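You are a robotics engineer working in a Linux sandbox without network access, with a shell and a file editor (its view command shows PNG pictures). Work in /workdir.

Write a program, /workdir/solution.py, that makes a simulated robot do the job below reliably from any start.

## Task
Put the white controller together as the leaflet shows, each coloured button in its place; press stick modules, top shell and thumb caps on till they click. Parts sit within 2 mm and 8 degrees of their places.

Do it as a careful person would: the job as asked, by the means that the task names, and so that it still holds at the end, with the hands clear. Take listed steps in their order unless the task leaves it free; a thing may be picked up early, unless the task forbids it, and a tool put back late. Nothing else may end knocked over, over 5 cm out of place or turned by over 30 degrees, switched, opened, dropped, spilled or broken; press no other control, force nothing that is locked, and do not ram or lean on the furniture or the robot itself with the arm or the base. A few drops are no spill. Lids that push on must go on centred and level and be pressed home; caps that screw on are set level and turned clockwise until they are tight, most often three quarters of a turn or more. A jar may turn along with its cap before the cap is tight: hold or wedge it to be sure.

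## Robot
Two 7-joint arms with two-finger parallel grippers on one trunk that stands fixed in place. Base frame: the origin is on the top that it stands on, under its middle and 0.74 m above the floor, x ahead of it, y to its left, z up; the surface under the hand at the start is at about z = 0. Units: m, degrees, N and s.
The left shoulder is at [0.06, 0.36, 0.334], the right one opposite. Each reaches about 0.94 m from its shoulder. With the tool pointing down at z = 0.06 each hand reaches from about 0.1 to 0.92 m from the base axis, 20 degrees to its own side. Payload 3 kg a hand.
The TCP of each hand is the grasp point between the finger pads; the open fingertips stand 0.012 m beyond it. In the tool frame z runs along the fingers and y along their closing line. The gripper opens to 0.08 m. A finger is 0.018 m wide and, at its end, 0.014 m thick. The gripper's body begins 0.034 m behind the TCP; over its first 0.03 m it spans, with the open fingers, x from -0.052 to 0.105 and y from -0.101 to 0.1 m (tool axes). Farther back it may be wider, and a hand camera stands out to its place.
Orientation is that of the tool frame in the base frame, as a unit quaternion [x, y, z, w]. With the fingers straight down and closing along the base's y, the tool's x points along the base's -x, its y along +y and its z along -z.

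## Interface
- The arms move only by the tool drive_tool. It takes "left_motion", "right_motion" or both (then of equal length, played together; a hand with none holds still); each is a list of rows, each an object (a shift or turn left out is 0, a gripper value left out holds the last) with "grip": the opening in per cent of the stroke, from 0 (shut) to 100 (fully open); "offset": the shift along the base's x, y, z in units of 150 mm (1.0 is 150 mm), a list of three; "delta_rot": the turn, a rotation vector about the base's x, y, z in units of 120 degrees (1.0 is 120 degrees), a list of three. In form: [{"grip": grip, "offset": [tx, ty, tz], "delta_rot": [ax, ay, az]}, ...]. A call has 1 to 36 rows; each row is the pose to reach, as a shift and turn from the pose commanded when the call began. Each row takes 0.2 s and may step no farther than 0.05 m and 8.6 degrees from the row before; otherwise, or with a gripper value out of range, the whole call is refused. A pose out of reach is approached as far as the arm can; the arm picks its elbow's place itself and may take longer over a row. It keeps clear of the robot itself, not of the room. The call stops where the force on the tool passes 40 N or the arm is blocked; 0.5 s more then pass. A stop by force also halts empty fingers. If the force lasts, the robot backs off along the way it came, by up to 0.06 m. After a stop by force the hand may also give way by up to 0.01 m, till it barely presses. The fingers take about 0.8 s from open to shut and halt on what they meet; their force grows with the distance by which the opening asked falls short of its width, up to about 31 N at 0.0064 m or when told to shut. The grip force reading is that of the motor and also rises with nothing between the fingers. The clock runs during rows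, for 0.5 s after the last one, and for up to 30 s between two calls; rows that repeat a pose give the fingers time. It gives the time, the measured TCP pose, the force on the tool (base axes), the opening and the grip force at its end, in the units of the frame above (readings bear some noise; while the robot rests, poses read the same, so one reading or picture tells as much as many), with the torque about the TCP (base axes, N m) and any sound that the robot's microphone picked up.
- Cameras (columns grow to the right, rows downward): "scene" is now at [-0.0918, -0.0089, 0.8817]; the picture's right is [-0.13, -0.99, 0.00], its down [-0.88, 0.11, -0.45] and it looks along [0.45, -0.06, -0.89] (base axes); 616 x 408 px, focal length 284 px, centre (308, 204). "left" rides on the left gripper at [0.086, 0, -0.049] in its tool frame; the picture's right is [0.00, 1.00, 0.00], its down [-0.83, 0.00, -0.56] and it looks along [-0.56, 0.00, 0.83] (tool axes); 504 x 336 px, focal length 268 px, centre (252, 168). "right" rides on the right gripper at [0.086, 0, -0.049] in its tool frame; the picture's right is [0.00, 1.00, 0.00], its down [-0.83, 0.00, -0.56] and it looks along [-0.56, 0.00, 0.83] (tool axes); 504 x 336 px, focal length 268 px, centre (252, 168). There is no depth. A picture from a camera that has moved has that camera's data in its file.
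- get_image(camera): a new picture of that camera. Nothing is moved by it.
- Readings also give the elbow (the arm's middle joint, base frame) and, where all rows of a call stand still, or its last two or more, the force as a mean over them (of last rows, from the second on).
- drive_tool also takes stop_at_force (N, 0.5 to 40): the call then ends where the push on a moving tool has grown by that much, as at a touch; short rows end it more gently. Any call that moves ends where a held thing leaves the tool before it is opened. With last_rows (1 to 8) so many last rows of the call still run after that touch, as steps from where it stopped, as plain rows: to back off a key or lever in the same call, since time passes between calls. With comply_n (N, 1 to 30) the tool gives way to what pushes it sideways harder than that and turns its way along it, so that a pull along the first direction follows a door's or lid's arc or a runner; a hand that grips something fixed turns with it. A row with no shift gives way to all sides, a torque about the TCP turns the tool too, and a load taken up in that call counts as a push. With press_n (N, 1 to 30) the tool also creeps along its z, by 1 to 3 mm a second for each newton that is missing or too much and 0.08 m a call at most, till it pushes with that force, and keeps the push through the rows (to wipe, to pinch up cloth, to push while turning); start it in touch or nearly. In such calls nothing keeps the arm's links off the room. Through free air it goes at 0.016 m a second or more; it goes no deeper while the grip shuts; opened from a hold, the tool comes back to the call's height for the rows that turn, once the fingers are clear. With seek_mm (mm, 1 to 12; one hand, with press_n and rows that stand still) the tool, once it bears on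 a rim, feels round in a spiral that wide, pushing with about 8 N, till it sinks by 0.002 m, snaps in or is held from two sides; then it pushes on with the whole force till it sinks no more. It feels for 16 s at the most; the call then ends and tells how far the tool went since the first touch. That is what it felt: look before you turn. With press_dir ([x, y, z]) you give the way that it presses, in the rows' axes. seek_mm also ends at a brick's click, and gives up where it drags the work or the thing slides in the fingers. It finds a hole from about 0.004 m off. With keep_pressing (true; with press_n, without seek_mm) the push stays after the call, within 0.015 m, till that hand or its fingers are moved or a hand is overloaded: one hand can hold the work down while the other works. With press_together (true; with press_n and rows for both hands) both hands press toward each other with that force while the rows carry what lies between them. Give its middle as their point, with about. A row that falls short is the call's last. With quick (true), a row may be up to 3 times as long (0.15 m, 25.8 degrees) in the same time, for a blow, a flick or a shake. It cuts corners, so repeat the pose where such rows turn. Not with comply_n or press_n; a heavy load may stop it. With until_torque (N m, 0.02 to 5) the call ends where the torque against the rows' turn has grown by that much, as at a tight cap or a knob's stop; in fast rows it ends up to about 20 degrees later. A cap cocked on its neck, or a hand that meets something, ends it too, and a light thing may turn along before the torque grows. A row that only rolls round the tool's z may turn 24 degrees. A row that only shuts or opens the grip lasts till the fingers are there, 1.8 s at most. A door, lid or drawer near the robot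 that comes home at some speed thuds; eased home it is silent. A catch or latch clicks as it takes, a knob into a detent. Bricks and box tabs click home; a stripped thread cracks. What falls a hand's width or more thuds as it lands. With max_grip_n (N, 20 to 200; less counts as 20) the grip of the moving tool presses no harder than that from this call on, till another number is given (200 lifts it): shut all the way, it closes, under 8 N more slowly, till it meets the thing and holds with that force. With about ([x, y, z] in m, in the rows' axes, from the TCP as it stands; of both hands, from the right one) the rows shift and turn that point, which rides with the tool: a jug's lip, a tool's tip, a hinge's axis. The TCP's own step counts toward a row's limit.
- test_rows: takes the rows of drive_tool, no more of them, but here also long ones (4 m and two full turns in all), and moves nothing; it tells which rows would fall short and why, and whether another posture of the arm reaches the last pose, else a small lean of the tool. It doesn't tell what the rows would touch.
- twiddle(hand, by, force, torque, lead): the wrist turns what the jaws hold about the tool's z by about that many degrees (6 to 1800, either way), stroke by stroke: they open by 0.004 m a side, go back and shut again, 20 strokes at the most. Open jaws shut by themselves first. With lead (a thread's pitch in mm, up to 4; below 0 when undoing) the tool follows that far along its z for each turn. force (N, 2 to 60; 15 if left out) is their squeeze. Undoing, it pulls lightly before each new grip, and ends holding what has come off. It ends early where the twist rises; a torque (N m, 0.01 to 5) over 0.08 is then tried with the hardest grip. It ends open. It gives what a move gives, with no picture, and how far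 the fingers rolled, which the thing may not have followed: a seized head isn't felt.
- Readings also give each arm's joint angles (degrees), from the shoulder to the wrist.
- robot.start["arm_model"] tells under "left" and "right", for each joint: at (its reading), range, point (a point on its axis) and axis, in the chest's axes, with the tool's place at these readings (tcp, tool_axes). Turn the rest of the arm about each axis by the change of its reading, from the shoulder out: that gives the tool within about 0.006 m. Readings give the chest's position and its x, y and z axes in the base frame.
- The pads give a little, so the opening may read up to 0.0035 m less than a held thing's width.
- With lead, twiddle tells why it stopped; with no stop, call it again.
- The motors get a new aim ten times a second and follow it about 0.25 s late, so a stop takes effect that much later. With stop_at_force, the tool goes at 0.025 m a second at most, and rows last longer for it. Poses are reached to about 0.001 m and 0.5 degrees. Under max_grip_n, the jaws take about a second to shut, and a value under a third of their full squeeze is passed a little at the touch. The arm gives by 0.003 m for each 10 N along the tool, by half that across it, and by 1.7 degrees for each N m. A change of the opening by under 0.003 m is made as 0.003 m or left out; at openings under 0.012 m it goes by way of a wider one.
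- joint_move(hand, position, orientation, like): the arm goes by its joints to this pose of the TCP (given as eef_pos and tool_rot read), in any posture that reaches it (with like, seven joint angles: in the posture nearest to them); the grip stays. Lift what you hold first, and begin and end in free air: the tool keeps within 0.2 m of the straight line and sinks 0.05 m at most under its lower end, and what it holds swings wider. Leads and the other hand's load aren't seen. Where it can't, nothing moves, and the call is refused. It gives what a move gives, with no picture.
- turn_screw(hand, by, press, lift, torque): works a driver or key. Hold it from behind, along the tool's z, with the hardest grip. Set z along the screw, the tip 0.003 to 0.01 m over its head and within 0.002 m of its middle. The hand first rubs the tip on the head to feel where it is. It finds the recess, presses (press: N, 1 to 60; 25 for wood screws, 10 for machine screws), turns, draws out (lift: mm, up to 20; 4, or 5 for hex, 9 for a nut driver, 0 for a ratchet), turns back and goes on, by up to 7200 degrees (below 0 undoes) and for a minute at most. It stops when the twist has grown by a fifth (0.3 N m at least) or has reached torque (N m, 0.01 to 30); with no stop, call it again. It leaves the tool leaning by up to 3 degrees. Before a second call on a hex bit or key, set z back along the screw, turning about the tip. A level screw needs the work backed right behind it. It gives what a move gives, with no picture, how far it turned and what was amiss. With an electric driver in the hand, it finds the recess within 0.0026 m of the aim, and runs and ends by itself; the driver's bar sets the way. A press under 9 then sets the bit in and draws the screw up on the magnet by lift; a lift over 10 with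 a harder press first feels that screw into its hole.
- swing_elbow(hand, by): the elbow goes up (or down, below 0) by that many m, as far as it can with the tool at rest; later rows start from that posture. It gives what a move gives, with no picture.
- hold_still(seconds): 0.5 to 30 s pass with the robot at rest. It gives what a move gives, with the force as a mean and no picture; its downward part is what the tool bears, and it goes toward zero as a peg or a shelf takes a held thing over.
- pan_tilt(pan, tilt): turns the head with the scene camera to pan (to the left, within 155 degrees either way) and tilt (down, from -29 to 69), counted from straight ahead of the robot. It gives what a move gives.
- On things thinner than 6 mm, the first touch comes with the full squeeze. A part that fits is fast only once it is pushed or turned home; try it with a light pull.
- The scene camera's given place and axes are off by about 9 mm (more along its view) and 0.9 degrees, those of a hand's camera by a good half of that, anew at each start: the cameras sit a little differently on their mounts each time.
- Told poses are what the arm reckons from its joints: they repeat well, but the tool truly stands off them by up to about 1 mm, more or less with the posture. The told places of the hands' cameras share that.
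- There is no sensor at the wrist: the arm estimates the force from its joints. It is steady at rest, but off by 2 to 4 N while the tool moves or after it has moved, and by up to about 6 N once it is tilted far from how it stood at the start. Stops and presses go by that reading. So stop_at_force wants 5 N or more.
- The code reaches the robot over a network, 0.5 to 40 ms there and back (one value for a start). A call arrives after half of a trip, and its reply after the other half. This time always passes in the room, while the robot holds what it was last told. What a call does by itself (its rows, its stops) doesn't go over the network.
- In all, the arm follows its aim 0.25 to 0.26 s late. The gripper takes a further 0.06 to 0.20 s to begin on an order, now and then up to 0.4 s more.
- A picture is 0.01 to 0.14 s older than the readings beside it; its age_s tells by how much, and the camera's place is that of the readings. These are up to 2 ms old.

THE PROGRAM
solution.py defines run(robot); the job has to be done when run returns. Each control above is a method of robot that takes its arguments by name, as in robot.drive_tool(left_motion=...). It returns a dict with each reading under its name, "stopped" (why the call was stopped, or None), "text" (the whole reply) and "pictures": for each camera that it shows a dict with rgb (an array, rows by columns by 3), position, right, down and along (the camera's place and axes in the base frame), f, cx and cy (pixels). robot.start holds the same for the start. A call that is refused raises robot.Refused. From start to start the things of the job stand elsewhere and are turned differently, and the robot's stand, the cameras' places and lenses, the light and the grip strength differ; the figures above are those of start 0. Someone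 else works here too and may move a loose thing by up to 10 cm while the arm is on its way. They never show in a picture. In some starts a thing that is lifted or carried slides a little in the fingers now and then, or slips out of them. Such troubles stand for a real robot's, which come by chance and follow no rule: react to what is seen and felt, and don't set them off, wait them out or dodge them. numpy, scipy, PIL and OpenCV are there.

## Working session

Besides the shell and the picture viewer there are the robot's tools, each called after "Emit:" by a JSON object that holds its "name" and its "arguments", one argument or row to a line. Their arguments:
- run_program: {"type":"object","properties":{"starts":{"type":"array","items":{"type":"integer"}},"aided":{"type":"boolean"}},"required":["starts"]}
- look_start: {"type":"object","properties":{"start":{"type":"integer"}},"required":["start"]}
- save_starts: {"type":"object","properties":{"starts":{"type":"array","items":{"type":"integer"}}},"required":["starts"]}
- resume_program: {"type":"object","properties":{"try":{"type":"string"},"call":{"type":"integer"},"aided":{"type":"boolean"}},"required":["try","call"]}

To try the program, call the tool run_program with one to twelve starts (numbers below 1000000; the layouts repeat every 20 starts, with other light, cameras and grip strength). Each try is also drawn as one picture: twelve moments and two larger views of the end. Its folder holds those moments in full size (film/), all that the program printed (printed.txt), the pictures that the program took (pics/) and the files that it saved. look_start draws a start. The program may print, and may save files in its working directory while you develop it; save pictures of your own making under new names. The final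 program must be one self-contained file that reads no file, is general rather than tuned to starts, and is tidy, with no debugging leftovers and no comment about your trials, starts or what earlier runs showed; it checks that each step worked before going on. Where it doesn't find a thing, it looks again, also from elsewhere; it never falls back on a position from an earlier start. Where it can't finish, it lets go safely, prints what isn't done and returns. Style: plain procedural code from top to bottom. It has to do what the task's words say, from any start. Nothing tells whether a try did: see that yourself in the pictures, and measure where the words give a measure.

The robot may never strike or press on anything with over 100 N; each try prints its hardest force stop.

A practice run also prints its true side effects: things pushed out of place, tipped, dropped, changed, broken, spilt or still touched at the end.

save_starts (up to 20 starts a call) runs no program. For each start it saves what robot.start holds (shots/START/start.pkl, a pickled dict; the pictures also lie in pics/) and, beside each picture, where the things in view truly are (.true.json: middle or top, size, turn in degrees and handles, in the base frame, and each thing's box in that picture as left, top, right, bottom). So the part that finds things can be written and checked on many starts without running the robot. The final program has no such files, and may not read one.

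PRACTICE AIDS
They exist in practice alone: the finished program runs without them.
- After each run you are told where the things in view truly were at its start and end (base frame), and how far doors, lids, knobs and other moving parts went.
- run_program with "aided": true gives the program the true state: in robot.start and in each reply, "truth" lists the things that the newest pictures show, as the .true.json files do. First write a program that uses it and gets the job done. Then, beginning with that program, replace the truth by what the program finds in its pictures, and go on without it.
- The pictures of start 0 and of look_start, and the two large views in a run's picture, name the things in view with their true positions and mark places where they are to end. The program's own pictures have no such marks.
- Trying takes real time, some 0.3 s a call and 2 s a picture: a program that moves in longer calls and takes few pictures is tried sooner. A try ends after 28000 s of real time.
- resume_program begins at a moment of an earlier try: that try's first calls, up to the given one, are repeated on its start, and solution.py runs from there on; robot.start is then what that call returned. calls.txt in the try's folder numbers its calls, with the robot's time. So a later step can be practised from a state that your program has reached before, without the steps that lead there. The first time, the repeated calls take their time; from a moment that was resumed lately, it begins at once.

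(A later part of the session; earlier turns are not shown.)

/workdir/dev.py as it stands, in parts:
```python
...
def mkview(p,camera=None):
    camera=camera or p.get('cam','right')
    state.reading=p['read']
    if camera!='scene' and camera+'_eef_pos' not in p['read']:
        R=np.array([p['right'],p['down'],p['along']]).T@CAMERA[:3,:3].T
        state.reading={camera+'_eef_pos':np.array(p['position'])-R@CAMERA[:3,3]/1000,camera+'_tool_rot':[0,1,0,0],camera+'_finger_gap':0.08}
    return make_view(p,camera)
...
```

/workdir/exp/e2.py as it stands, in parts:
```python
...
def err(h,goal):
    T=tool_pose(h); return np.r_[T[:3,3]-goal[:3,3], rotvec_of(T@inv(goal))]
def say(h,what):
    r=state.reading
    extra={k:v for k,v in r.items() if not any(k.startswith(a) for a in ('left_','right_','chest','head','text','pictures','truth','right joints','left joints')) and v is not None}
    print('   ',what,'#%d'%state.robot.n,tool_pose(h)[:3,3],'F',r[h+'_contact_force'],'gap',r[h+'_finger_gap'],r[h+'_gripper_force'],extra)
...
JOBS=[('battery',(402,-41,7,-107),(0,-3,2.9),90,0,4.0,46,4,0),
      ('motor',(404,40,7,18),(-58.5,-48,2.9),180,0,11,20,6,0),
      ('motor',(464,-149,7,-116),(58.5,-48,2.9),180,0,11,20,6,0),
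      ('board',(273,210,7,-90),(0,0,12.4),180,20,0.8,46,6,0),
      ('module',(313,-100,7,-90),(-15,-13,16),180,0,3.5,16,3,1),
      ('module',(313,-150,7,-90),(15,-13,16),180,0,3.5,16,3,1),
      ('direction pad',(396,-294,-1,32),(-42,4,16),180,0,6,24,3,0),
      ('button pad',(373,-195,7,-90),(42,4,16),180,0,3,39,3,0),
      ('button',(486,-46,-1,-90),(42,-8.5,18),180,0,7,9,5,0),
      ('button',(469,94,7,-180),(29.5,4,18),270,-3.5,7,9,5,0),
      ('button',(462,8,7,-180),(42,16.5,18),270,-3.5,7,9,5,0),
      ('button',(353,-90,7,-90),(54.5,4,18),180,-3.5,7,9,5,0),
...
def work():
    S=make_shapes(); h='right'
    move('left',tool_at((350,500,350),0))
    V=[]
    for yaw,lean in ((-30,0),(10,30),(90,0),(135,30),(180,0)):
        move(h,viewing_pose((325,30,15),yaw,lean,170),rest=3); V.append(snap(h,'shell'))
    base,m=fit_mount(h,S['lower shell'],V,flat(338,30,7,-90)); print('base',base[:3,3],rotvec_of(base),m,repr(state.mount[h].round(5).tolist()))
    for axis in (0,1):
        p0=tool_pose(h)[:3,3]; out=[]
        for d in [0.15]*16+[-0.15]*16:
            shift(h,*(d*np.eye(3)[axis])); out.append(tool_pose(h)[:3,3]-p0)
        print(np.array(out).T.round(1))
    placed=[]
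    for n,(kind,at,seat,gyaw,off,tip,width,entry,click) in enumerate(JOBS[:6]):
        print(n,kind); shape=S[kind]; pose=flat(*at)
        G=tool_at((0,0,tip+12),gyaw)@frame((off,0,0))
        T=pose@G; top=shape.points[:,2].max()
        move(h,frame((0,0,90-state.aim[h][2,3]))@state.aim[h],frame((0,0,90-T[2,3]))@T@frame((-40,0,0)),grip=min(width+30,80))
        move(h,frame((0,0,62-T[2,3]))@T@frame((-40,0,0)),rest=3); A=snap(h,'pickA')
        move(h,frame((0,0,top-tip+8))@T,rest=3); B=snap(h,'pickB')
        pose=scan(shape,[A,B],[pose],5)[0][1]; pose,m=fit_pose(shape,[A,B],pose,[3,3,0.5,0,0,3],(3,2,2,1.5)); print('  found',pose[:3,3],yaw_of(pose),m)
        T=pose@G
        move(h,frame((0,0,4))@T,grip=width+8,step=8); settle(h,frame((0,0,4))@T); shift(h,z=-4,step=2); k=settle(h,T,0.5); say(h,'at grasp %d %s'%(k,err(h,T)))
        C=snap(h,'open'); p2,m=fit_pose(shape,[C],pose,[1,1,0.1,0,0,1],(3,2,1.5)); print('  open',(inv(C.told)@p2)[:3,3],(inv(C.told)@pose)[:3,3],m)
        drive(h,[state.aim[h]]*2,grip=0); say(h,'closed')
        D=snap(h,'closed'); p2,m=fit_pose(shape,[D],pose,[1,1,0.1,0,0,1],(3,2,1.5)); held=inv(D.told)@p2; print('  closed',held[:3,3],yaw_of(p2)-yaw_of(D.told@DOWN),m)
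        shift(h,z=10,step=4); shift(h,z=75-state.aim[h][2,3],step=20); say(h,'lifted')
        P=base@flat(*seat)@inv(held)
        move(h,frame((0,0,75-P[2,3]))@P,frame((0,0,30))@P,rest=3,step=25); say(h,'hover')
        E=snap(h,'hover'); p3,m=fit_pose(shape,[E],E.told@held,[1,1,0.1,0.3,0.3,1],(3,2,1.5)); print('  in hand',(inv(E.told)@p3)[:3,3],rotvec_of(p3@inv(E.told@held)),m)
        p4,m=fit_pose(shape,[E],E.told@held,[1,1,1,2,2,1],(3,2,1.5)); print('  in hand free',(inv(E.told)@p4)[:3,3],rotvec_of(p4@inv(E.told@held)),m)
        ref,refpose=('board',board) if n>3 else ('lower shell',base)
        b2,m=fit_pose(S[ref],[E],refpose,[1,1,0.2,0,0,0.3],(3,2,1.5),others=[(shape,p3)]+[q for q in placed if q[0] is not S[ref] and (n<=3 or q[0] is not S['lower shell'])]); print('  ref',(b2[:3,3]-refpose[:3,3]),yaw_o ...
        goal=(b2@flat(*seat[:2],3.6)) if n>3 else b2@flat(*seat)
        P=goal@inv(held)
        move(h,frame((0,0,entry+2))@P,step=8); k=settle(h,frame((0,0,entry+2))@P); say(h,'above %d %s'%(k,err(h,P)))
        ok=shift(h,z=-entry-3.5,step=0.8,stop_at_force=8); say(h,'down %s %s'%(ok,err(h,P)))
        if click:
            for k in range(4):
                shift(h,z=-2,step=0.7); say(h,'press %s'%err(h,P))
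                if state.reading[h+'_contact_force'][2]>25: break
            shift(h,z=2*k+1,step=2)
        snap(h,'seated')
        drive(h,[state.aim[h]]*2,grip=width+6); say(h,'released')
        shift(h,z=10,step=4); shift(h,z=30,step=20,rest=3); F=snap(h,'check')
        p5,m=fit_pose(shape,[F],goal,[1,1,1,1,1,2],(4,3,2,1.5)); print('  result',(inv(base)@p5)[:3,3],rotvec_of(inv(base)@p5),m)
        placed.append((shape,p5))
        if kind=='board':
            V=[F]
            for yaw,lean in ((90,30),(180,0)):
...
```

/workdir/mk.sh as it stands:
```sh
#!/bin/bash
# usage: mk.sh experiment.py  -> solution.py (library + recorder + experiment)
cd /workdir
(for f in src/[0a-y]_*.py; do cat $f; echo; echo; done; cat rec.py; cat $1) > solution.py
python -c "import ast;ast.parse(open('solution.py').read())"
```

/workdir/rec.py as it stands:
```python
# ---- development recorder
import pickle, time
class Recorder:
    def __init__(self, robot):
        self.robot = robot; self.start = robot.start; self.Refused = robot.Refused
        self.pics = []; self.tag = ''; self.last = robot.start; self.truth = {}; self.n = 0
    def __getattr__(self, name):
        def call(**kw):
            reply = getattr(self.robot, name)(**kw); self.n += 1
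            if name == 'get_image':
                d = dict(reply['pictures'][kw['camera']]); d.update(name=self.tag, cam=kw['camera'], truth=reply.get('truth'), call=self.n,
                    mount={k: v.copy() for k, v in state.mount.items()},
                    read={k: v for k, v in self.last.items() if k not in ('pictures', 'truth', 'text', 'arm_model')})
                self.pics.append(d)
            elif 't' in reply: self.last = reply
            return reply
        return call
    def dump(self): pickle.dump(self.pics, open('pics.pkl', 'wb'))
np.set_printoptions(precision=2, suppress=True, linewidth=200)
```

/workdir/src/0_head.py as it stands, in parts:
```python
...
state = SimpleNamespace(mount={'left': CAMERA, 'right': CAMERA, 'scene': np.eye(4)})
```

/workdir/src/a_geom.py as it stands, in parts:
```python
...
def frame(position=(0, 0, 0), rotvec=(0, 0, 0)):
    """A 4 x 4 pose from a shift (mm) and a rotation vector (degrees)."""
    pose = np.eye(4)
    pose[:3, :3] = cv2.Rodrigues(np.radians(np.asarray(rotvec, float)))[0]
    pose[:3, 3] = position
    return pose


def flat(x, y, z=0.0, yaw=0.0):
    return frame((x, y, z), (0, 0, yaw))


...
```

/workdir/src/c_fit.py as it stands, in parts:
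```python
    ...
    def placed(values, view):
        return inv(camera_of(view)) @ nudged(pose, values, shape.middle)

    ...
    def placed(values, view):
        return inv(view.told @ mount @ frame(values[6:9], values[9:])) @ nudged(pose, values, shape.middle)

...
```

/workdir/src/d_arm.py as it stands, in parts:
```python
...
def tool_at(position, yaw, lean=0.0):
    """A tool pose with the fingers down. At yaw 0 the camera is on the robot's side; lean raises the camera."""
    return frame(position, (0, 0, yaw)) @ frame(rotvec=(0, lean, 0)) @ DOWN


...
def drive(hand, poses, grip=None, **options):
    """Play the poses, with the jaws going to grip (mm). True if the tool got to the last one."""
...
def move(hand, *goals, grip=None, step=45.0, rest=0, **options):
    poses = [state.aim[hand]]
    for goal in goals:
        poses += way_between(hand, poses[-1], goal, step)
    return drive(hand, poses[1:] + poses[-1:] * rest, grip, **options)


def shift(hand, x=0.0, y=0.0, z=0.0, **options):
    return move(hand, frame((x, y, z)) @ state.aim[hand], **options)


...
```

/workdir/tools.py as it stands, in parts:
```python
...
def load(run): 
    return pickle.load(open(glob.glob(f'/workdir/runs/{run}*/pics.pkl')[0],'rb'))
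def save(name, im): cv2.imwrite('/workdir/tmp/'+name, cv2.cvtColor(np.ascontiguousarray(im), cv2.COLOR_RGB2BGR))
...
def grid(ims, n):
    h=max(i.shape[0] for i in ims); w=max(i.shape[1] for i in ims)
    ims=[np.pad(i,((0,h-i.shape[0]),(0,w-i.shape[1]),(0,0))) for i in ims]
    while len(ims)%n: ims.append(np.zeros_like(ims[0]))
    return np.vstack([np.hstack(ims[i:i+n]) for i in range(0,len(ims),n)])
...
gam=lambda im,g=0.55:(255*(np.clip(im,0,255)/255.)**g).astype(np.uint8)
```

Emit:
{"name": "run_program", "arguments": {
  "starts": [14]
}}

```text
start 14: the program ran to its end; ended at 256 s after 264 calls; force stops 1, the hardest at 40 N; side effects: none; picture: runs/010_start14/film.png
truly, at the start (base frame, m): rumble motor middle [0.404, 0.04, 0.019], turned 18.0 degrees; rumble motor middle [0.464, -0.149, 0.019], turned -116.0 degrees; controller battery middle [0.402, -0.041, 0.011], turned -107.0 degrees; controller board middle [0.273, 0.21, 0.011], turned -90.0 degrees; button pad middle [0.373, -0.195, 0.01], turned -90.0 degrees; orange button middle [0.486, -0.046, 0.009], turned -50.0 degrees; direction pad middle [0.396, -0.294, 0.009], turned 32.0 degrees; top shell middle [0.397, 0.21, 0.016], turned -90.0 degrees; controller leaflet middle [0.608, 0.003, 0.133], turned -90.0 degrees; seal tester power switch middle [0.855, -0.155, 0.198], turned to -12.0 degrees (shut -12.0, open 12.0); work tray middle [0.345, 0.03, 0.008], turned -90.0 degrees; lower shell middle [0.316, 0.03, 0.017], turned -90.0 degrees; seal tester lid middle [0.95, -0.291, 0.282], turned to -0.0 degrees (shut 0.0, open 100.0)
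truly, at the end (base frame, m): rumble motor middle [0.291, 0.089, 0.022], turned -90.0 degrees; rumble motor middle [0.29, -0.028, 0.022], turned -90.0 degrees; controller board middle [0.339, 0.031, 0.022], turned -90.0 degrees; button pad middle [0.373, -0.195, 0.01], turned -90.0 degrees; yellow button middle [0.462, 0.008, 0.016], turned -179.0 degrees; teal button middle [0.469, 0.094, 0.016], turned 96.0 degrees; direction pad middle [0.396, -0.294, 0.009], turned 32.0 degrees; stick module middle [0.326, 0.046, 0.034], turned -90.0 degrees; stick module middle [0.326, 0.016, 0.034], turned -89.0 degrees; top shell middle [0.397, 0.21, 0.016], turned -90.0 degrees; lower shell middle [0.316, 0.031, 0.017], turned -90.0 degrees; work tray middle [0.345, 0.03, 0.008], turned -90.0 degrees; controller leaflet middle [0.615, 0.003, 0.133], turned -89.0 degrees
truly, parts that move: seal tester power switch turns from -12 (shut) to 12 (open) degrees: -12 at the start, -12 to -12 on the way, -12 at the end; seal tester lid turns from 0 (shut) to 100 (open) degrees: -0 at the start, -0 to -0 on the way, -0 at the end
] #226 [325.6  45.4  36.4] F [-4.7, -2.7, 19.3] gap 0.0152 35.2 {'t': 218.4, 'stops so far': '1, the hardest at 40 N'}
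    released #229 [325.3  45.   37.2] F [0.4, -0.7, -2.0] gap 0.022 0.0 {'t': 221.9, 'stops so far': '1, the hardest at 40 N'}
  result [-14.7  -12.17  15.91] [0.03 0.68 0.12] 0.7153133635953317
5 module
  found [ 313.17 -150.42    7.35] -89.7895611660407 0.6547231073936262
    at grasp 0 [ 0.03 -0.18 -0.05  0.08 -0.08 -0.05] #245 [ 313.2 -150.6   22.8] F [-2.1, 1.2, -0.3] gap 0.024 0.0 {'t': 235.5, 'stops so far': '1, the hardest at 40 N'}
  open [ 0.21  0.01 15.51] [-0.18  0.06 15.45] 0.7185082844090944
    closed #247 [ 313.2 -150.5   22.8] F [-0.4, 1.4, 0.2] gap 0.0152 35.5 {'t': 236.9, 'stops so far': '1, the hardest at 40 N'}
  closed [-0.2  -0.21 15.48] -180.33893094045848 0.7023162880623919
    lifted #250 [ 313.1 -150.1   74.6] F [-0.4, 1.5, -1.3] gap 0.0152 35.0 {'t': 239.3, 'stops so far': '1, the hardest at 40 N'}
    hover #251 [324.8  14.4  68.1] F [-0.5, -0.6, 0.8] gap 0.0152 35.1 {'t': 242.0, 'stops so far': '1, the hardest at 40 N'}
  in hand [-0.24 -0.21 15.48] [-0.03 -0.01  0.  ] 0.6745141490586324
  in hand free [-0.35 -0.22 15.59] [-0.18 -0.04 -0.03] 0.6792681110853838
  ref [ 0.03 -0.48 -0.03] -0.10798292470471438 0.5941374767874115
    above 0 [-0.04 -0.05  5.42 -0.06 -0.15  0.44] #253 [325.2  14.5  43.5] F [-1.6, -1.1, -0.3] gap 0.0152 35.3 {'t': 243.4, 'stops so far': '1, the hardest at 40 N'}
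    down True [-0.04  0.45  1.02  0.1  -0.31  0.44] #254 [325.2  15.   39.1] F [-1.2, -0.4, 4.6] gap 0.0152 35.1 {'t': 245.8, 'stops so far': '1, the hardest at 40 N'}
    press [ 0.36  0.45  0.32  0.18 -0.23  0.44] #255 [325.6  15.   38.4] F [-1.4, -0.1, 10.6] gap 0.0152 34.7 {'t': 246.9, 'stops so far': '1, the hardest at 40 N'}
    press [ 0.66  0.55  0.02  0.18 -0.23  0.44] #256 [325.9  15.1  38.1] F [-3.3, -2.0, 17.2] gap 0.0152 35.1 {'t': 248.1, 'stops so far': '1, the hardest at 40 N'}
    press [ 0.36  0.55 -0.28  0.18 -0.23  0.44] #257 [325.6  15.1  37.8] F [-3.8, -4.4, 20.5] gap 0.0152 35.0 {'t': 249.2, 'heard': 'snap', 'stops so far': '1, the hardest at 40 N'}
    press [ 0.46  0.75 -0.18  0.19 -0.39  0.28] #258 [325.7  15.3  37.9] F [-4.3, -5.9, 25.8] gap 0.0152 34.9 {'t': 250.4, 'stops so far': '1, the hardest at 40 N'}
    released #261 [325.5  15.2  38. ] F [-0.5, -0.9, -1.4] gap 0.022 0.0 {'t': 253.3, 'stops so far': '1, the hardest at 40 N'}
  result [ 14.94 -12.    16.43] [0.24 0.79 0.7 ] 0.6673759465537081
```

```bash
cd /workdir && sed "s/, 'stops so far': '1, the hardest at 40 N'//" runs/010_start14/printed.txt | head -n 92 | cut -c1-230
```

```text
base [337.88  30.05   6.96] [ -0.01   0.01 -89.89] 0.6888823427929115 [[-0.01154, -0.82773, -0.56105, 80.94855], [0.99992, -0.00663, -0.01079, -4.71996], [0.00521, -0.56113, 0.82774, -46.22472], [0.0, 0.0, 0.0, 1.0]]
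[[ 0.   0.   0.   0.   0.   0.   0.   0.   1.   1.   1.   1.   1.   1.   1.   1.   1.   1.   1.   1.   1.   1.   1.   1.   0.2  0.4  0.4  0.4  0.4  0.4 -0.7 -0.7]
 [ 0.   0.   0.   0.   0.   0.   0.   0.   0.1  0.1  0.1  0.1  0.1  0.1  0.1  0.1  0.1  0.1  0.1  0.1  0.1  0.1  0.1  0.1  0.1  0.1  0.1  0.1  0.1  0.1  0.   0. ]
 [ 0.   0.   0.   0.   0.   0.   0.   0.  -0.1  0.   0.   0.   0.   0.   0.   0.   0.   0.   0.   0.   0.   0.   0.   0.   0.  -0.1 -0.1 -0.1 -0.1 -0.1 -0.3 -0.3]]
[[ 0.   0.   0.   0.   0.2  0.2  0.2  0.2  0.2  0.2  0.2  0.2  0.2  0.2 -0.2 -0.1 -0.1 -0.1 -0.1 -0.1  0.1  0.   0.   0.   0.   0.   0.   0.   0.   0.3  0.2  0.2]
 [ 0.   0.   0.   0.   1.   0.9  0.9  0.9  0.9  0.9  0.9  0.9  0.9  0.9  2.1  2.   2.   2.   2.   2.   0.6  0.6  0.6  0.6  0.6  0.6  0.6  0.6  0.6 -0.1 -0.1 -0.1]
 [ 0.   0.   0.   0.   0.4  0.4  0.4  0.4  0.4  0.4  0.4  0.4  0.4  0.4  0.   0.1  0.1  0.1  0.1  0.1  0.  -0.1  0.   0.   0.   0.   0.   0.   0.   0.1  0.   0. ]]
0 battery
  found [401.6  -41.04   6.78] -106.7424091109232 0.8462780551564726
    at grasp 0 [ 0.4   0.14  0.22  0.    0.   -0.28] #84 [402.  -40.9  23. ] F [-0.2, 0.4, -1.5] gap 0.054 0.1 {'t': 76.8}
  open [ 0.2  -0.29 16.23] [ 0.36 -0.25 16.22] 0.8747391428212942
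    closed #86 [401.9 -40.9  23.1] F [-0.2, 0.4, -1.5] gap 0.0448 35.4 {'t': 78.5}
  closed [ 0.03 -0.3  16.36] -90.14390905278931 0.8881214434549983
    lifted #89 [401.4 -41.1  75.2] F [-2.5, 1.1, -0.7] gap 0.0448 34.7 {'t': 80.8}
    hover #90 [334.2  30.7  56.2] F [-1.1, -0.9, -0.6] gap 0.0448 35.1 {'t': 83.0}
  in hand [ 0.   -0.29 16.38] [-0.   -0.06  0.03] 0.8859333798470743
  in hand free [-0.21 -0.26 16.53] [ 0.03 -0.18  0.1 ] 0.8969651164014264
  ref [ 0.05  0.11 -0.  ] -0.003285675893650364 0.6330556373271816
    above 5 [ 0.35 -0.25  6.39  0.36 -0.04 -0.02] #98 [335.3  30.2  32.6] F [0.2, -0.6, -0.2] gap 0.0448 35.5 {'t': 88.9}
    down True [ 0.15 -0.15 -0.41  0.24 -0.04  0.1 ] #99 [335.1  30.3  25.8] F [-1.1, -0.6, 0.9] gap 0.0448 34.8 {'t': 91.4}
    released #101 [335.2  30.5  24.6] F [-0.2, -0.2, -1.1] gap 0.0516 0.0 {'t': 92.6}
  result [-0.19 -3.02  3.21] [0.67 0.08 0.4 ] 0.7984267021537703
1 motor
  found [404.1   40.51   7.51] 18.25025323368878 0.625312990116094
    at grasp 1 [-0.1   0.09 -0.11 -0.1  -0.13 -0.06] #117 [404.   40.6  30.4] F [-1.4, -0.9, -0.2] gap 0.028 0.0 {'t': 110.2}
  open [-0.17 -0.06 22.92] [ 0.01  0.08 22.89] 0.6044576682172415
    closed #119 [404.   40.6  30.4] F [-1.2, -0.5, 0.0] gap 0.0184 35.0 {'t': 111.4}
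  closed [-0.22 -0.27 22.91] 179.8685381283335 0.659117280167276
    lifted #122 [403.7  40.2  74.5] F [-1.2, -0.3, -1.2] gap 0.0184 35.2 {'t': 113.6}
    hover #123 [289.2  88.2  62.7] F [-1.1, -1.0, 0.5] gap 0.0184 35.0 {'t': 117.7}
  in hand [-0.19 -0.17 22.93] [-0.03  0.02  0.05] 0.6749736123745467
  in hand free [-0.44 -0.13 23.28] [-0.62  0.21 -0.07] 0.6948677431836267
  ref [ 0.53  0.15 -0.03] 0.12527653149500395 0.6532480040557562
    above 4 [-0.25 -0.04  8.04  0.06 -0.02  0.12] #129 [289.7  88.3  40.8] F [-0.2, 0.0, -1.1] gap 0.0184 35.7 {'t': 121.9}
    down False [ 0.05 -0.34  0.74  0.06 -0.02  0.12] #130 [290.   88.   33.5] F [-0.7, -0.6, -0.2] gap 0.0184 34.6 {'stopped': "stopped in row 11 (right hand): the force on the tool changed by as much as was asked; the commanded p
    released #132 [290.   88.   33.5] F [-0.7, -0.7, -0.6] gap 0.0256 0.1 {'t': 125.8}
  result [-58.26 -47.4    2.92] [-0.18 -0.41 -0.06] 0.6368799035529983
2 motor
  found [ 464.04 -149.36    7.72] -115.7527612966922 0.5819560993945005
    at grasp 5 [-0.14 -0.04 -0.22  0.1   0.06  0.02] #148 [ 463.9 -149.4   30.5] F [-1.7, -0.3, -1.2] gap 0.0276 0.0 {'t': 139.8}
  open [ 0.21  0.15 22.82] [-0.09 -0.14 22.78] 0.5853373771344028
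    closed #150 [ 464.2 -149.5   31. ] F [-0.6, -0.1, 0.1] gap 0.0184 35.1 {'t': 141.0}
  closed [ 0.08 -0.31 23.3 ] -180.10148852102418 0.6111671718391273
    lifted #153 [ 463.9 -149.2   75. ] F [-2.1, -1.8, -0.4] gap 0.0184 34.9 {'t': 143.3}
    hover #154 [289.6 -28.1  62.8] F [-0.1, 0.4, 0.6] gap 0.0184 35.0 {'t': 146.4}
  in hand [ 0.07 -0.23 23.32] [0.02 0.05 0.05] 0.6498756799182119
  in hand free [-0.3  -0.07 23.77] [-0.65  0.65 -0.02] 0.6889506598798929
  ref [ 0.2   0.32 -0.05] 0.07227121596052655 0.7279662656382737
    above 0 [ 0.01 -0.19  7.48  0.07  0.17 -0.2 ] #156 [290.  -28.4  40.6] F [-1.4, -0.1, -1.2] gap 0.0184 35.5 {'t': 147.7}
    down False [ 0.11 -0.39  4.58  0.07  0.17 -0.2 ] #157 [290.1 -28.6  37.7] F [-0.9, 0.0, -0.6] gap 0.0184 34.5 {'stopped': "stopped in row 7 (right hand): the force on the tool changed by as much as was asked; the commanded pos
    released #159 [289.8 -27.7  37.6] F [-2.3, -0.9, -0.3] gap 0.0264 0.1 {'t': 150.8}
  result [ 57.82 -47.99   3.31] [ 0.01 -0.29  0.18] 0.6334723790261362
3 board
  found [273.06 209.82   7.32] -89.91751654129564 0.6704980214356956
    at grasp 0 [-0.39  0.18  0.08 -0.24 -0.08 -0.  ] #175 [272.7 190.   20.2] F [0.3, 0.2, -0.2] gap 0.0544 0.0 {'t': 165.0}
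  open [-20.21  -0.45  12.74] [-19.86  -0.4   12.81] 0.625548500923651
    closed #177 [272.6 190.   20.1] F [0.5, 0.1, 0.5] gap 0.0448 35.0 {'t': 166.7}
  closed [-20.23  -0.21  12.65] -180.32599349722102 0.5002107270579013
    lifted #180 [272.5 189.9  75.1] F [0.3, -2.1, -2.5] gap 0.0448 34.8 {'t': 169.0}
    hover #181 [338.   10.3  62. ] F [-0.5, -1.3, -0.6] gap 0.0448 35.0 {'t': 172.0}
  in hand [-20.34  -0.19  12.51] [-0.06  0.63  0.04] 0.600734303608714
  in hand free [-20.25  -0.21  12.34] [0.01 1.08 0.03] 0.6348918373688781
  ref [-0.13  0.57 -0.03] -0.1308703646390228 0.4354762263073527
    above 5 [ 0.87 -0.32  7.77 -0.33 -0.08  0.35] #189 [338.5  10.1  39.8] F [-0.1, -1.7, -1.2] gap 0.0448 34.6 {'t': 177.7}
    down False [ 0.67  0.08  0.67 -0.33 -0.08  0.35] #190 [338.3  10.5  32.7] F [-1.9, -0.4, 0.3] gap 0.0448 34.8 {'stopped': "stopped in row 12 (right hand): the force on the tool changed by as much as was asked; the commanded po
    released #192 [338.3  10.5  32.7] F [-1.8, -0.3, -0.8] gap 0.052 0.0 {'t': 182.0}
  result [ 0.17  0.63 12.48] [ 0.12 -0.32  0.38] 0.6931375489948605
  board [-0.2   0.58 12.1 ] [ 0.23 -0.08  0.19] 0.6673408993610784
4 module
  found [ 312.96 -100.01    6.68] -89.78422690661819 0.740870215925021
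    at grasp 1 [ 0.04  0.31  0.02  0.08 -0.24 -0.13] #213 [313.  -99.7  22.2] F [-0.3, -1.3, 0.4] gap 0.024 0.0 {'t': 203.8}
  open [ 0.09 -0.   15.53] [ 0.35  0.11 15.52] 0.7363519277672543
    closed #215 [312.5 -99.8  21.9] F [-1.8, 0.1, 1.0] gap 0.0152 34.8 {'t': 205.2}
  closed [-0.34 -0.15 15.19] -180.0623552401375 0.7176902008961948
    lifted #218 [312.7 -99.9  75.4] F [0.1, 0.7, -0.4] gap 0.0152 34.6 {'t': 207.6}
    hover #219 [324.8  44.6  68.4] F [-1.4, -1.7, 0.9] gap 0.0152 34.7 {'t': 210.1}
  in hand [-0.29 -0.16 15.17] [-0.01  0.   -0.15] 0.6723436158092749
  in hand free [ 0.07 -0.15 14.92] [-0.01  0.06 -0.06] 0.6773278949714611
  ref [-0.07 -0.25  0.06] 0.06622700791176328 0.6383853499189253
    above 0 [-0.22 -0.15  5.05  0.    0.21 -0.27] #221 [324.8  44.4  42.9] F [-0.5, -0.3, -0.8] gap 0.0152 35.0 {'t': 211.5}
    down True [ 0.28  0.15  0.25  0.    0.21 -0.35] #222 [325.3  44.7  38.1] F [-2.9, -0.7, 3.3] gap 0.0152 34.8 {'t': 213.9}
    press [ 0.58  0.65  0.05  0.08  0.13 -0.35] #223 [325.6  45.2  37.9] F [-3.2, -1.0, 6.6] gap 0.0152 34.5 {'t': 215.0}
    press [ 0.88  0.75 -0.45  0.16  0.05 -0.35] #224 [325.9  45.3  37.4] F [-2.3, -1.4, 12.0] gap 0.0152 34.8 {'t': 216.2}
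    press [ 0.58  0.75 -1.45  0.25 -0.03 -0.43] #225 [325.6  45.3  36.4] F [-2.8, -1.4, 14.5] gap 0.0152 34.8 {'t': 217.3, 'heard': 'snap'}
    press [ 0.58  0.85 -1.45  0.33 -0.11 -0.43] #226 [325.6  45.4  36.4] F [-4.7, -2.7, 19.3] gap 0.0152 35.2 {'t': 218.4}
    released #229 [325.3  45.   37.2] F [0.4, -0.7, -2.0] gap 0.022 0.0 {'t': 221.9}
  result [-14.7  -12.17  15.91] [0.03 0.68 0.12] 0.7153133635953317
5 module
  found [ 313.17 -150.42    7.35] -89.7895611660407 0.6547231073936262
    at grasp 0 [ 0.03 -0.18 -0.05  0.08 -0.08 -0.05] #245 [ 313.2 -150.6   22.8] F [-2.1, 1.2, -0.3] gap 0.024 0.0 {'t': 235.5}
  open [ 0.21  0.01 15.51] [-0.18  0.06 15.45] 0.7185082844090944
    closed #247 [ 313.2 -150.5   22.8] F [-0.4, 1.4, 0.2] gap 0.0152 35.5 {'t': 236.9}
```

```bash
cd /workdir && grep -n "stops so far" runs/010_start14/printed.txt | head -1 | cut -c1-60; grep -m1 -o "'stopped': \"[^\"]*" runs/010_start14/printed.txt; sed -n 131,142p runs/010_start14/calls.txt | cut -c1-200; python - <<'EOF'
from dev import *
A=load('010'); ims=[]
for p in [p for p in A if p['name']=='hover'][:5]+[A[-1]]:
    state.mount=p['mount']; v=mkview(p); im=gam(p['rgb'],0.7).copy()
    c,_=cv2.findContours((v.free<0.5).astype(np.uint8),cv2.RETR_LIST,cv2.CHAIN_APPROX_NONE); cv2.drawContours(im,c,-1,(255,0,0),1)
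    ims.append(im[::-1,::-1])
save('h.png',grid(ims,3))
EOF
```

```text
40:    at grasp 5 [-0.14 -0.04 -0.22  0.1   0.06  0.02] #148
'stopped': "stopped in row 11 (right hand): the force on the tool changed by as much as was asked; the commanded pose now lies on the row's line, as far along as the tool got
131 124.7 s get_image
132 125.8 s drive_tool
133 127.0 s drive_tool
134 128.5 s drive_tool
135 128.5 s get_image
136 130.8 s drive_tool
137 131.8 s drive_tool
138 131.8 s get_image
139 133.4 s drive_tool
140 133.4 s get_image
141 134.4 s drive_tool
142 135.3 s drive_tool
```

View /workdir/tmp/h.png

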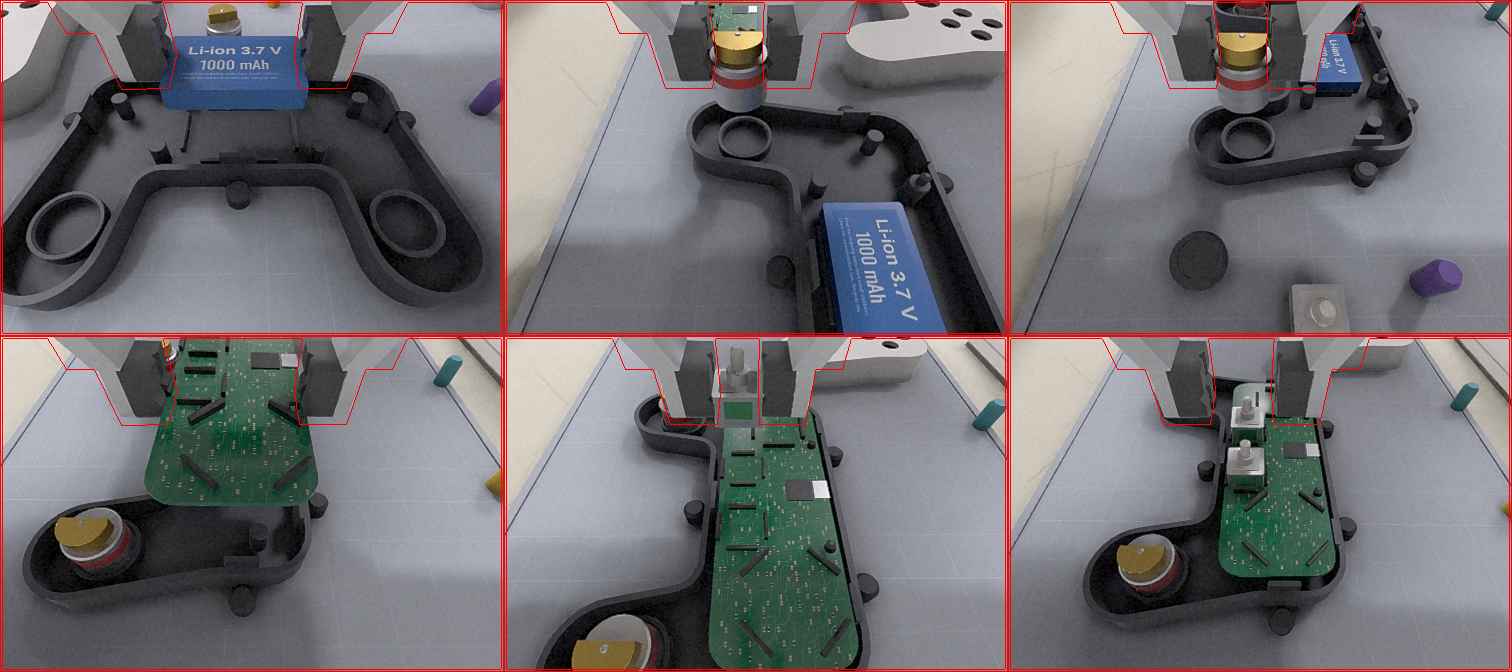

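```bash
cd /workdir && python - <<'EOF'
s=open('exp/e2.py').read()
s=s.replace("(396,-294,-1,32)","(396,-294,-1,-148)").replace("(486,-46,-1,-90)","(486,-46,-1,180)").replace("(469,94,7,-180)","(469,94,7,90)").replace("(462,8,7,-180)","(462,8,7,90)")
a=s.index("    move('left',tool_at((350"); b=s.index("    placed=[]")
s=s[:a]+"""    state.mount[h]=np.array([[-0.01154, -0.82773, -0.56105, 80.94855], [0.99992, -0.00663, -0.01079, -4.71996], [0.00521, -0.56113, 0.82774, -46.22472], [0.0, 0.0, 0.0, 1.0]])
    base=flat(337.88,30.05,6.96,-89.89); board=base@flat(-0.2,0.58,12.3,0.2)
"""+s[b:]
s=s.replace("enumerate(JOBS[:6])","list(enumerate(JOBS))[6:]")
s=s.replace("placed=[]","placed=[(S['module'],board@flat(x,-13,3.6)) for x in (-15,15)]")
s=s.replace("ref,refpose=('board',board) if n>3 else ('lower shell',base)","ref,refpose=('lower shell',base) if n==12 else ('board',board) if n<8 else ('button pad',placed[3][1]) if n<12 else ('top shell',placed[8][1])")
s=s.replace("goal=(b2@flat(*seat[:2],3.6)) if n>3 else b2@flat(*seat)","goal=b2@flat(*seat[:2],3.6) if n<8 else b2@flat(seat[0]-42,seat[1]-4,2) if n<12 else base@flat(*seat) if n==12 else b2@inv(refpose)@board@flat(*seat[:2],seat[2]-12.3)")
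s=s.replace("if q[0] is not S[ref] and (n<=3 or q[0] is not S['lower shell'])","if q[0] is not S[ref] and n<13")
s=s.replace("        if click:\n","""        if err(h,P)[2]>1.8 and not click:
            drive(h,[state.aim[h]]*2,press_n=8,seek_mm=2); say(h,'seek %s'%err(h,P)); print(state.reading['text'][-300:])
        if click:
""")
s=s.replace("for k in range(4):\n                shift(h,z=-2","for k in range(8):\n                shift(h,z=-2").replace("shift(h,z=2*k+1,step=2)","shift(h,z=state.reading[h+'_contact_force'][2]/3.3,step=2)")
s=s.replace("'left joints')) and","'left joints','stops so')) and").replace("extra={k:v for","extra={k:str(v)[:200 if k!='stopped' else 20] for")
s=s.replace("move(h,frame((0,0,75-P[2,3]))@P,frame((0,0,30))@P","move(h,frame((0,0,85-P[2,3]))@P,frame((0,0,30))@P").replace("z=75-state.aim","z=85-state.aim")
open('exp/e3.py','w').write(s)
EOF
./mk.sh exp/e3.py
```

```text
(no output)
```

Emit:
{"name": "resume_program", "arguments": {
  "try": "010_start14",
  "call": 263
}}

```text
start 14: the program ran to its end; ended at 595 s after 302 calls; force stops 2, the hardest at 40 N; side effects: none; picture: runs/011_start14/film.png
truly, at the start (base frame, m): rumble motor middle [0.404, 0.04, 0.019], turned 18.0 degrees; rumble motor middle [0.464, -0.149, 0.019], turned -116.0 degrees; controller battery middle [0.402, -0.041, 0.011], turned -107.0 degrees; controller board middle [0.273, 0.21, 0.011], turned -90.0 degrees; button pad middle [0.373, -0.195, 0.01], turned -90.0 degrees; orange button middle [0.486, -0.046, 0.009], turned -50.0 degrees; direction pad middle [0.396, -0.294, 0.009], turned 32.0 degrees; top shell middle [0.397, 0.21, 0.016], turned -90.0 degrees; controller leaflet middle [0.608, 0.003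, 0.133], turned -90.0 degrees; seal tester power switch middle [0.855, -0.155, 0.198], turned to -12.0 degrees (shut -12.0, open 12.0); work tray middle [0.345, 0.03, 0.008], turned -90.0 degrees; lower shell middle [0.316, 0.03, 0.017], turned -90.0 degrees; seal tester lid middle [0.95, -0.291, 0.282], turned to -0.0 degrees (shut 0.0, open 100.0)
truly, at the end (base frame, m): controller board middle [0.339, 0.031, 0.022], turned -90.0 degrees; button pad middle [0.342, -0.011, 0.026], turned -92.0 degrees; yellow button middle [0.355, -0.009, 0.034], turned 18.0 degrees; purple button middle [0.366, -0.059, 0.012], turned 16.0 degrees; orange button middle [0.327, -0.012, 0.034], turned 3.0 degrees; teal button middle [0.343, 0.001, 0.033], turned -81.0 degrees; direction pad middle [0.343, 0.072, 0.032], turned 90.0 degrees; stick module middle [0.326, 0.046, 0.034], turned -90.0 degrees; stick module middle [0.325, 0.016, 0.034], turned -90.0 degrees; top shell middle [0.316, 0.03, 0.031], turned -90.0 degrees; thumb cap middle [0.326, 0.046, 0.046], turned -169.0 degrees; thumb cap middle [0.325, 0.016, 0.046], turned -90.0 degrees; lower shell middle [0.316, 0.031, 0.017], turned -90.0 degrees; work tray middle [0.345, 0.031, 0.008], turned -90.0 degrees; controller leaflet middle [0.615, 0.003, 0.133], turned -89.0 degrees
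truly, parts that move: seal tester power switch turns from -12 (shut) to 12 (open) degrees: -12 at the start, -12 to -12 on the way, -12 at the end; seal tester lid turns from 0 (shut) to 100 (open) degrees: -0 at the start, -0 to -0 on the way, -0 at the end
42  0.21] 0.5198926527840239
14 cap
  found [ 257.16 -149.67    7.09] -90.02176621500215 0.705954032812339
    at grasp 0 [ 0.14 -0.23  0.51  0.08 -0.08  0.1 ] #274 [ 257.3 -151.9   24.6] F [0.7, 2.1, -1.3] gap 0.0268 0.1 {'t': '566.1'}
  open [-1.78  0.15 17.56] [-2.19  0.18 17.51] 0.7776199598339839
    closed #276 [ 257.3 -151.9   24.8] F [0.2, 1.5, 1.1] gap 0.0104 34.2 {'t': '567.5'}
  closed [-2.04 -0.17 17.72] -180.22758331989144 0.47329562475438713
    lifted #279 [ 257.  -152.9   61.6] F [-1.0, 1.5, -1.4] gap 0.0104 34.7 {'t': '569.7', 'right hand out of reach, approached as far as the arm can': 'row 2 (row 2: joint 4 at its end (1 is at the shoulder); short by 0.006 m and 0.0 degrees)'}
    hover #280 [325.   13.3  85.9] F [-0.9, 2.1, -1.0] gap 0.0104 34.9 {'t': '572.7'}
  in hand [-1.98 -0.42 17.72] [-0.01 -0.01 -0.  ] 0.48340439893955295
  in hand free [-1.88 -0.34 17.95] [-1.09 -0.41 -0.  ] 0.5014353808672843
  ref [-0.24  0.25  0.13] -0.019720532690968184 0.8120902385016134
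    above 5 [ 0.02  0.46 10.   -0.07  0.11  0.13] #288 [325.1  13.8  65.8] F [-0.3, 1.7, -1.6] gap 0.0176 34.9 {'t': '578.3'}
    down False [ 0.02  0.86  1.9  -0.07  0.11  0.13] #289 [325.1  14.2  57.7] F [0.3, 1.9, -0.1] gap 0.0176 35.5 {'stopped': 'stopped in row 15 (r', 't': '581.8', 'stopped in row 15 (right hand)': "the force on the tool changed by as much as was asked; the commanded pose now lies on the row's line, as far along as the tool got"}
    press [0.22 0.46 1.8  0.01 0.03 0.13] #290 [325.3  13.8  57.6] F [-1.8, 1.2, 5.3] gap 0.0176 35.0 {'t': '582.9'}
    press [ 0.42  0.76  1.6   0.17 -0.13  0.13] #291 [325.5  14.1  57.4] F [-0.5, 1.7, 9.2] gap 0.0176 34.9 {'t': '584.1'}
    press [-0.08  0.46  0.6   0.17 -0.13  0.13] #292 [325.   13.8  56.4] F [-1.3, -2.2, 13.2] gap 0.0176 35.0 {'t': '585.2', 'heard': 'snap'}
    press [-0.08  0.66  0.5   0.25 -0.21  0.13] #293 [325.   14.   56.3] F [-1.8, -2.1, 18.6] gap 0.0176 35.0 {'t': '586.4'}
    press [-0.08  0.76  0.3   0.41 -0.21  0.13] #294 [325.   14.1  56.1] F [-2.9, -3.5, 23.9] gap 0.0176 34.8 {'t': '587.5'}
    press [ 0.22  0.96 -0.7   0.41 -0.21  0.13] #295 [325.3  14.3  55.1] F [-1.3, -3.7, 24.5] gap 0.0176 34.7 {'t': '588.6'}
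    press [ 0.42  1.56 -3.    0.41 -0.21  0.13] #296 [325.5  14.9  52.8] F [-3.6, -4.4, 26.9] gap 0.0176 35.0 {'t': '589.8'}
    released #299 [324.6  13.5  52.6] F [-0.2, -0.4, 3.4] gap 0.0244 0.1 {'t': '592.5'}
  result [ 14.25 -12.62  31.44] [-0.21  0.14  0.17] 0.6631507370949771
```

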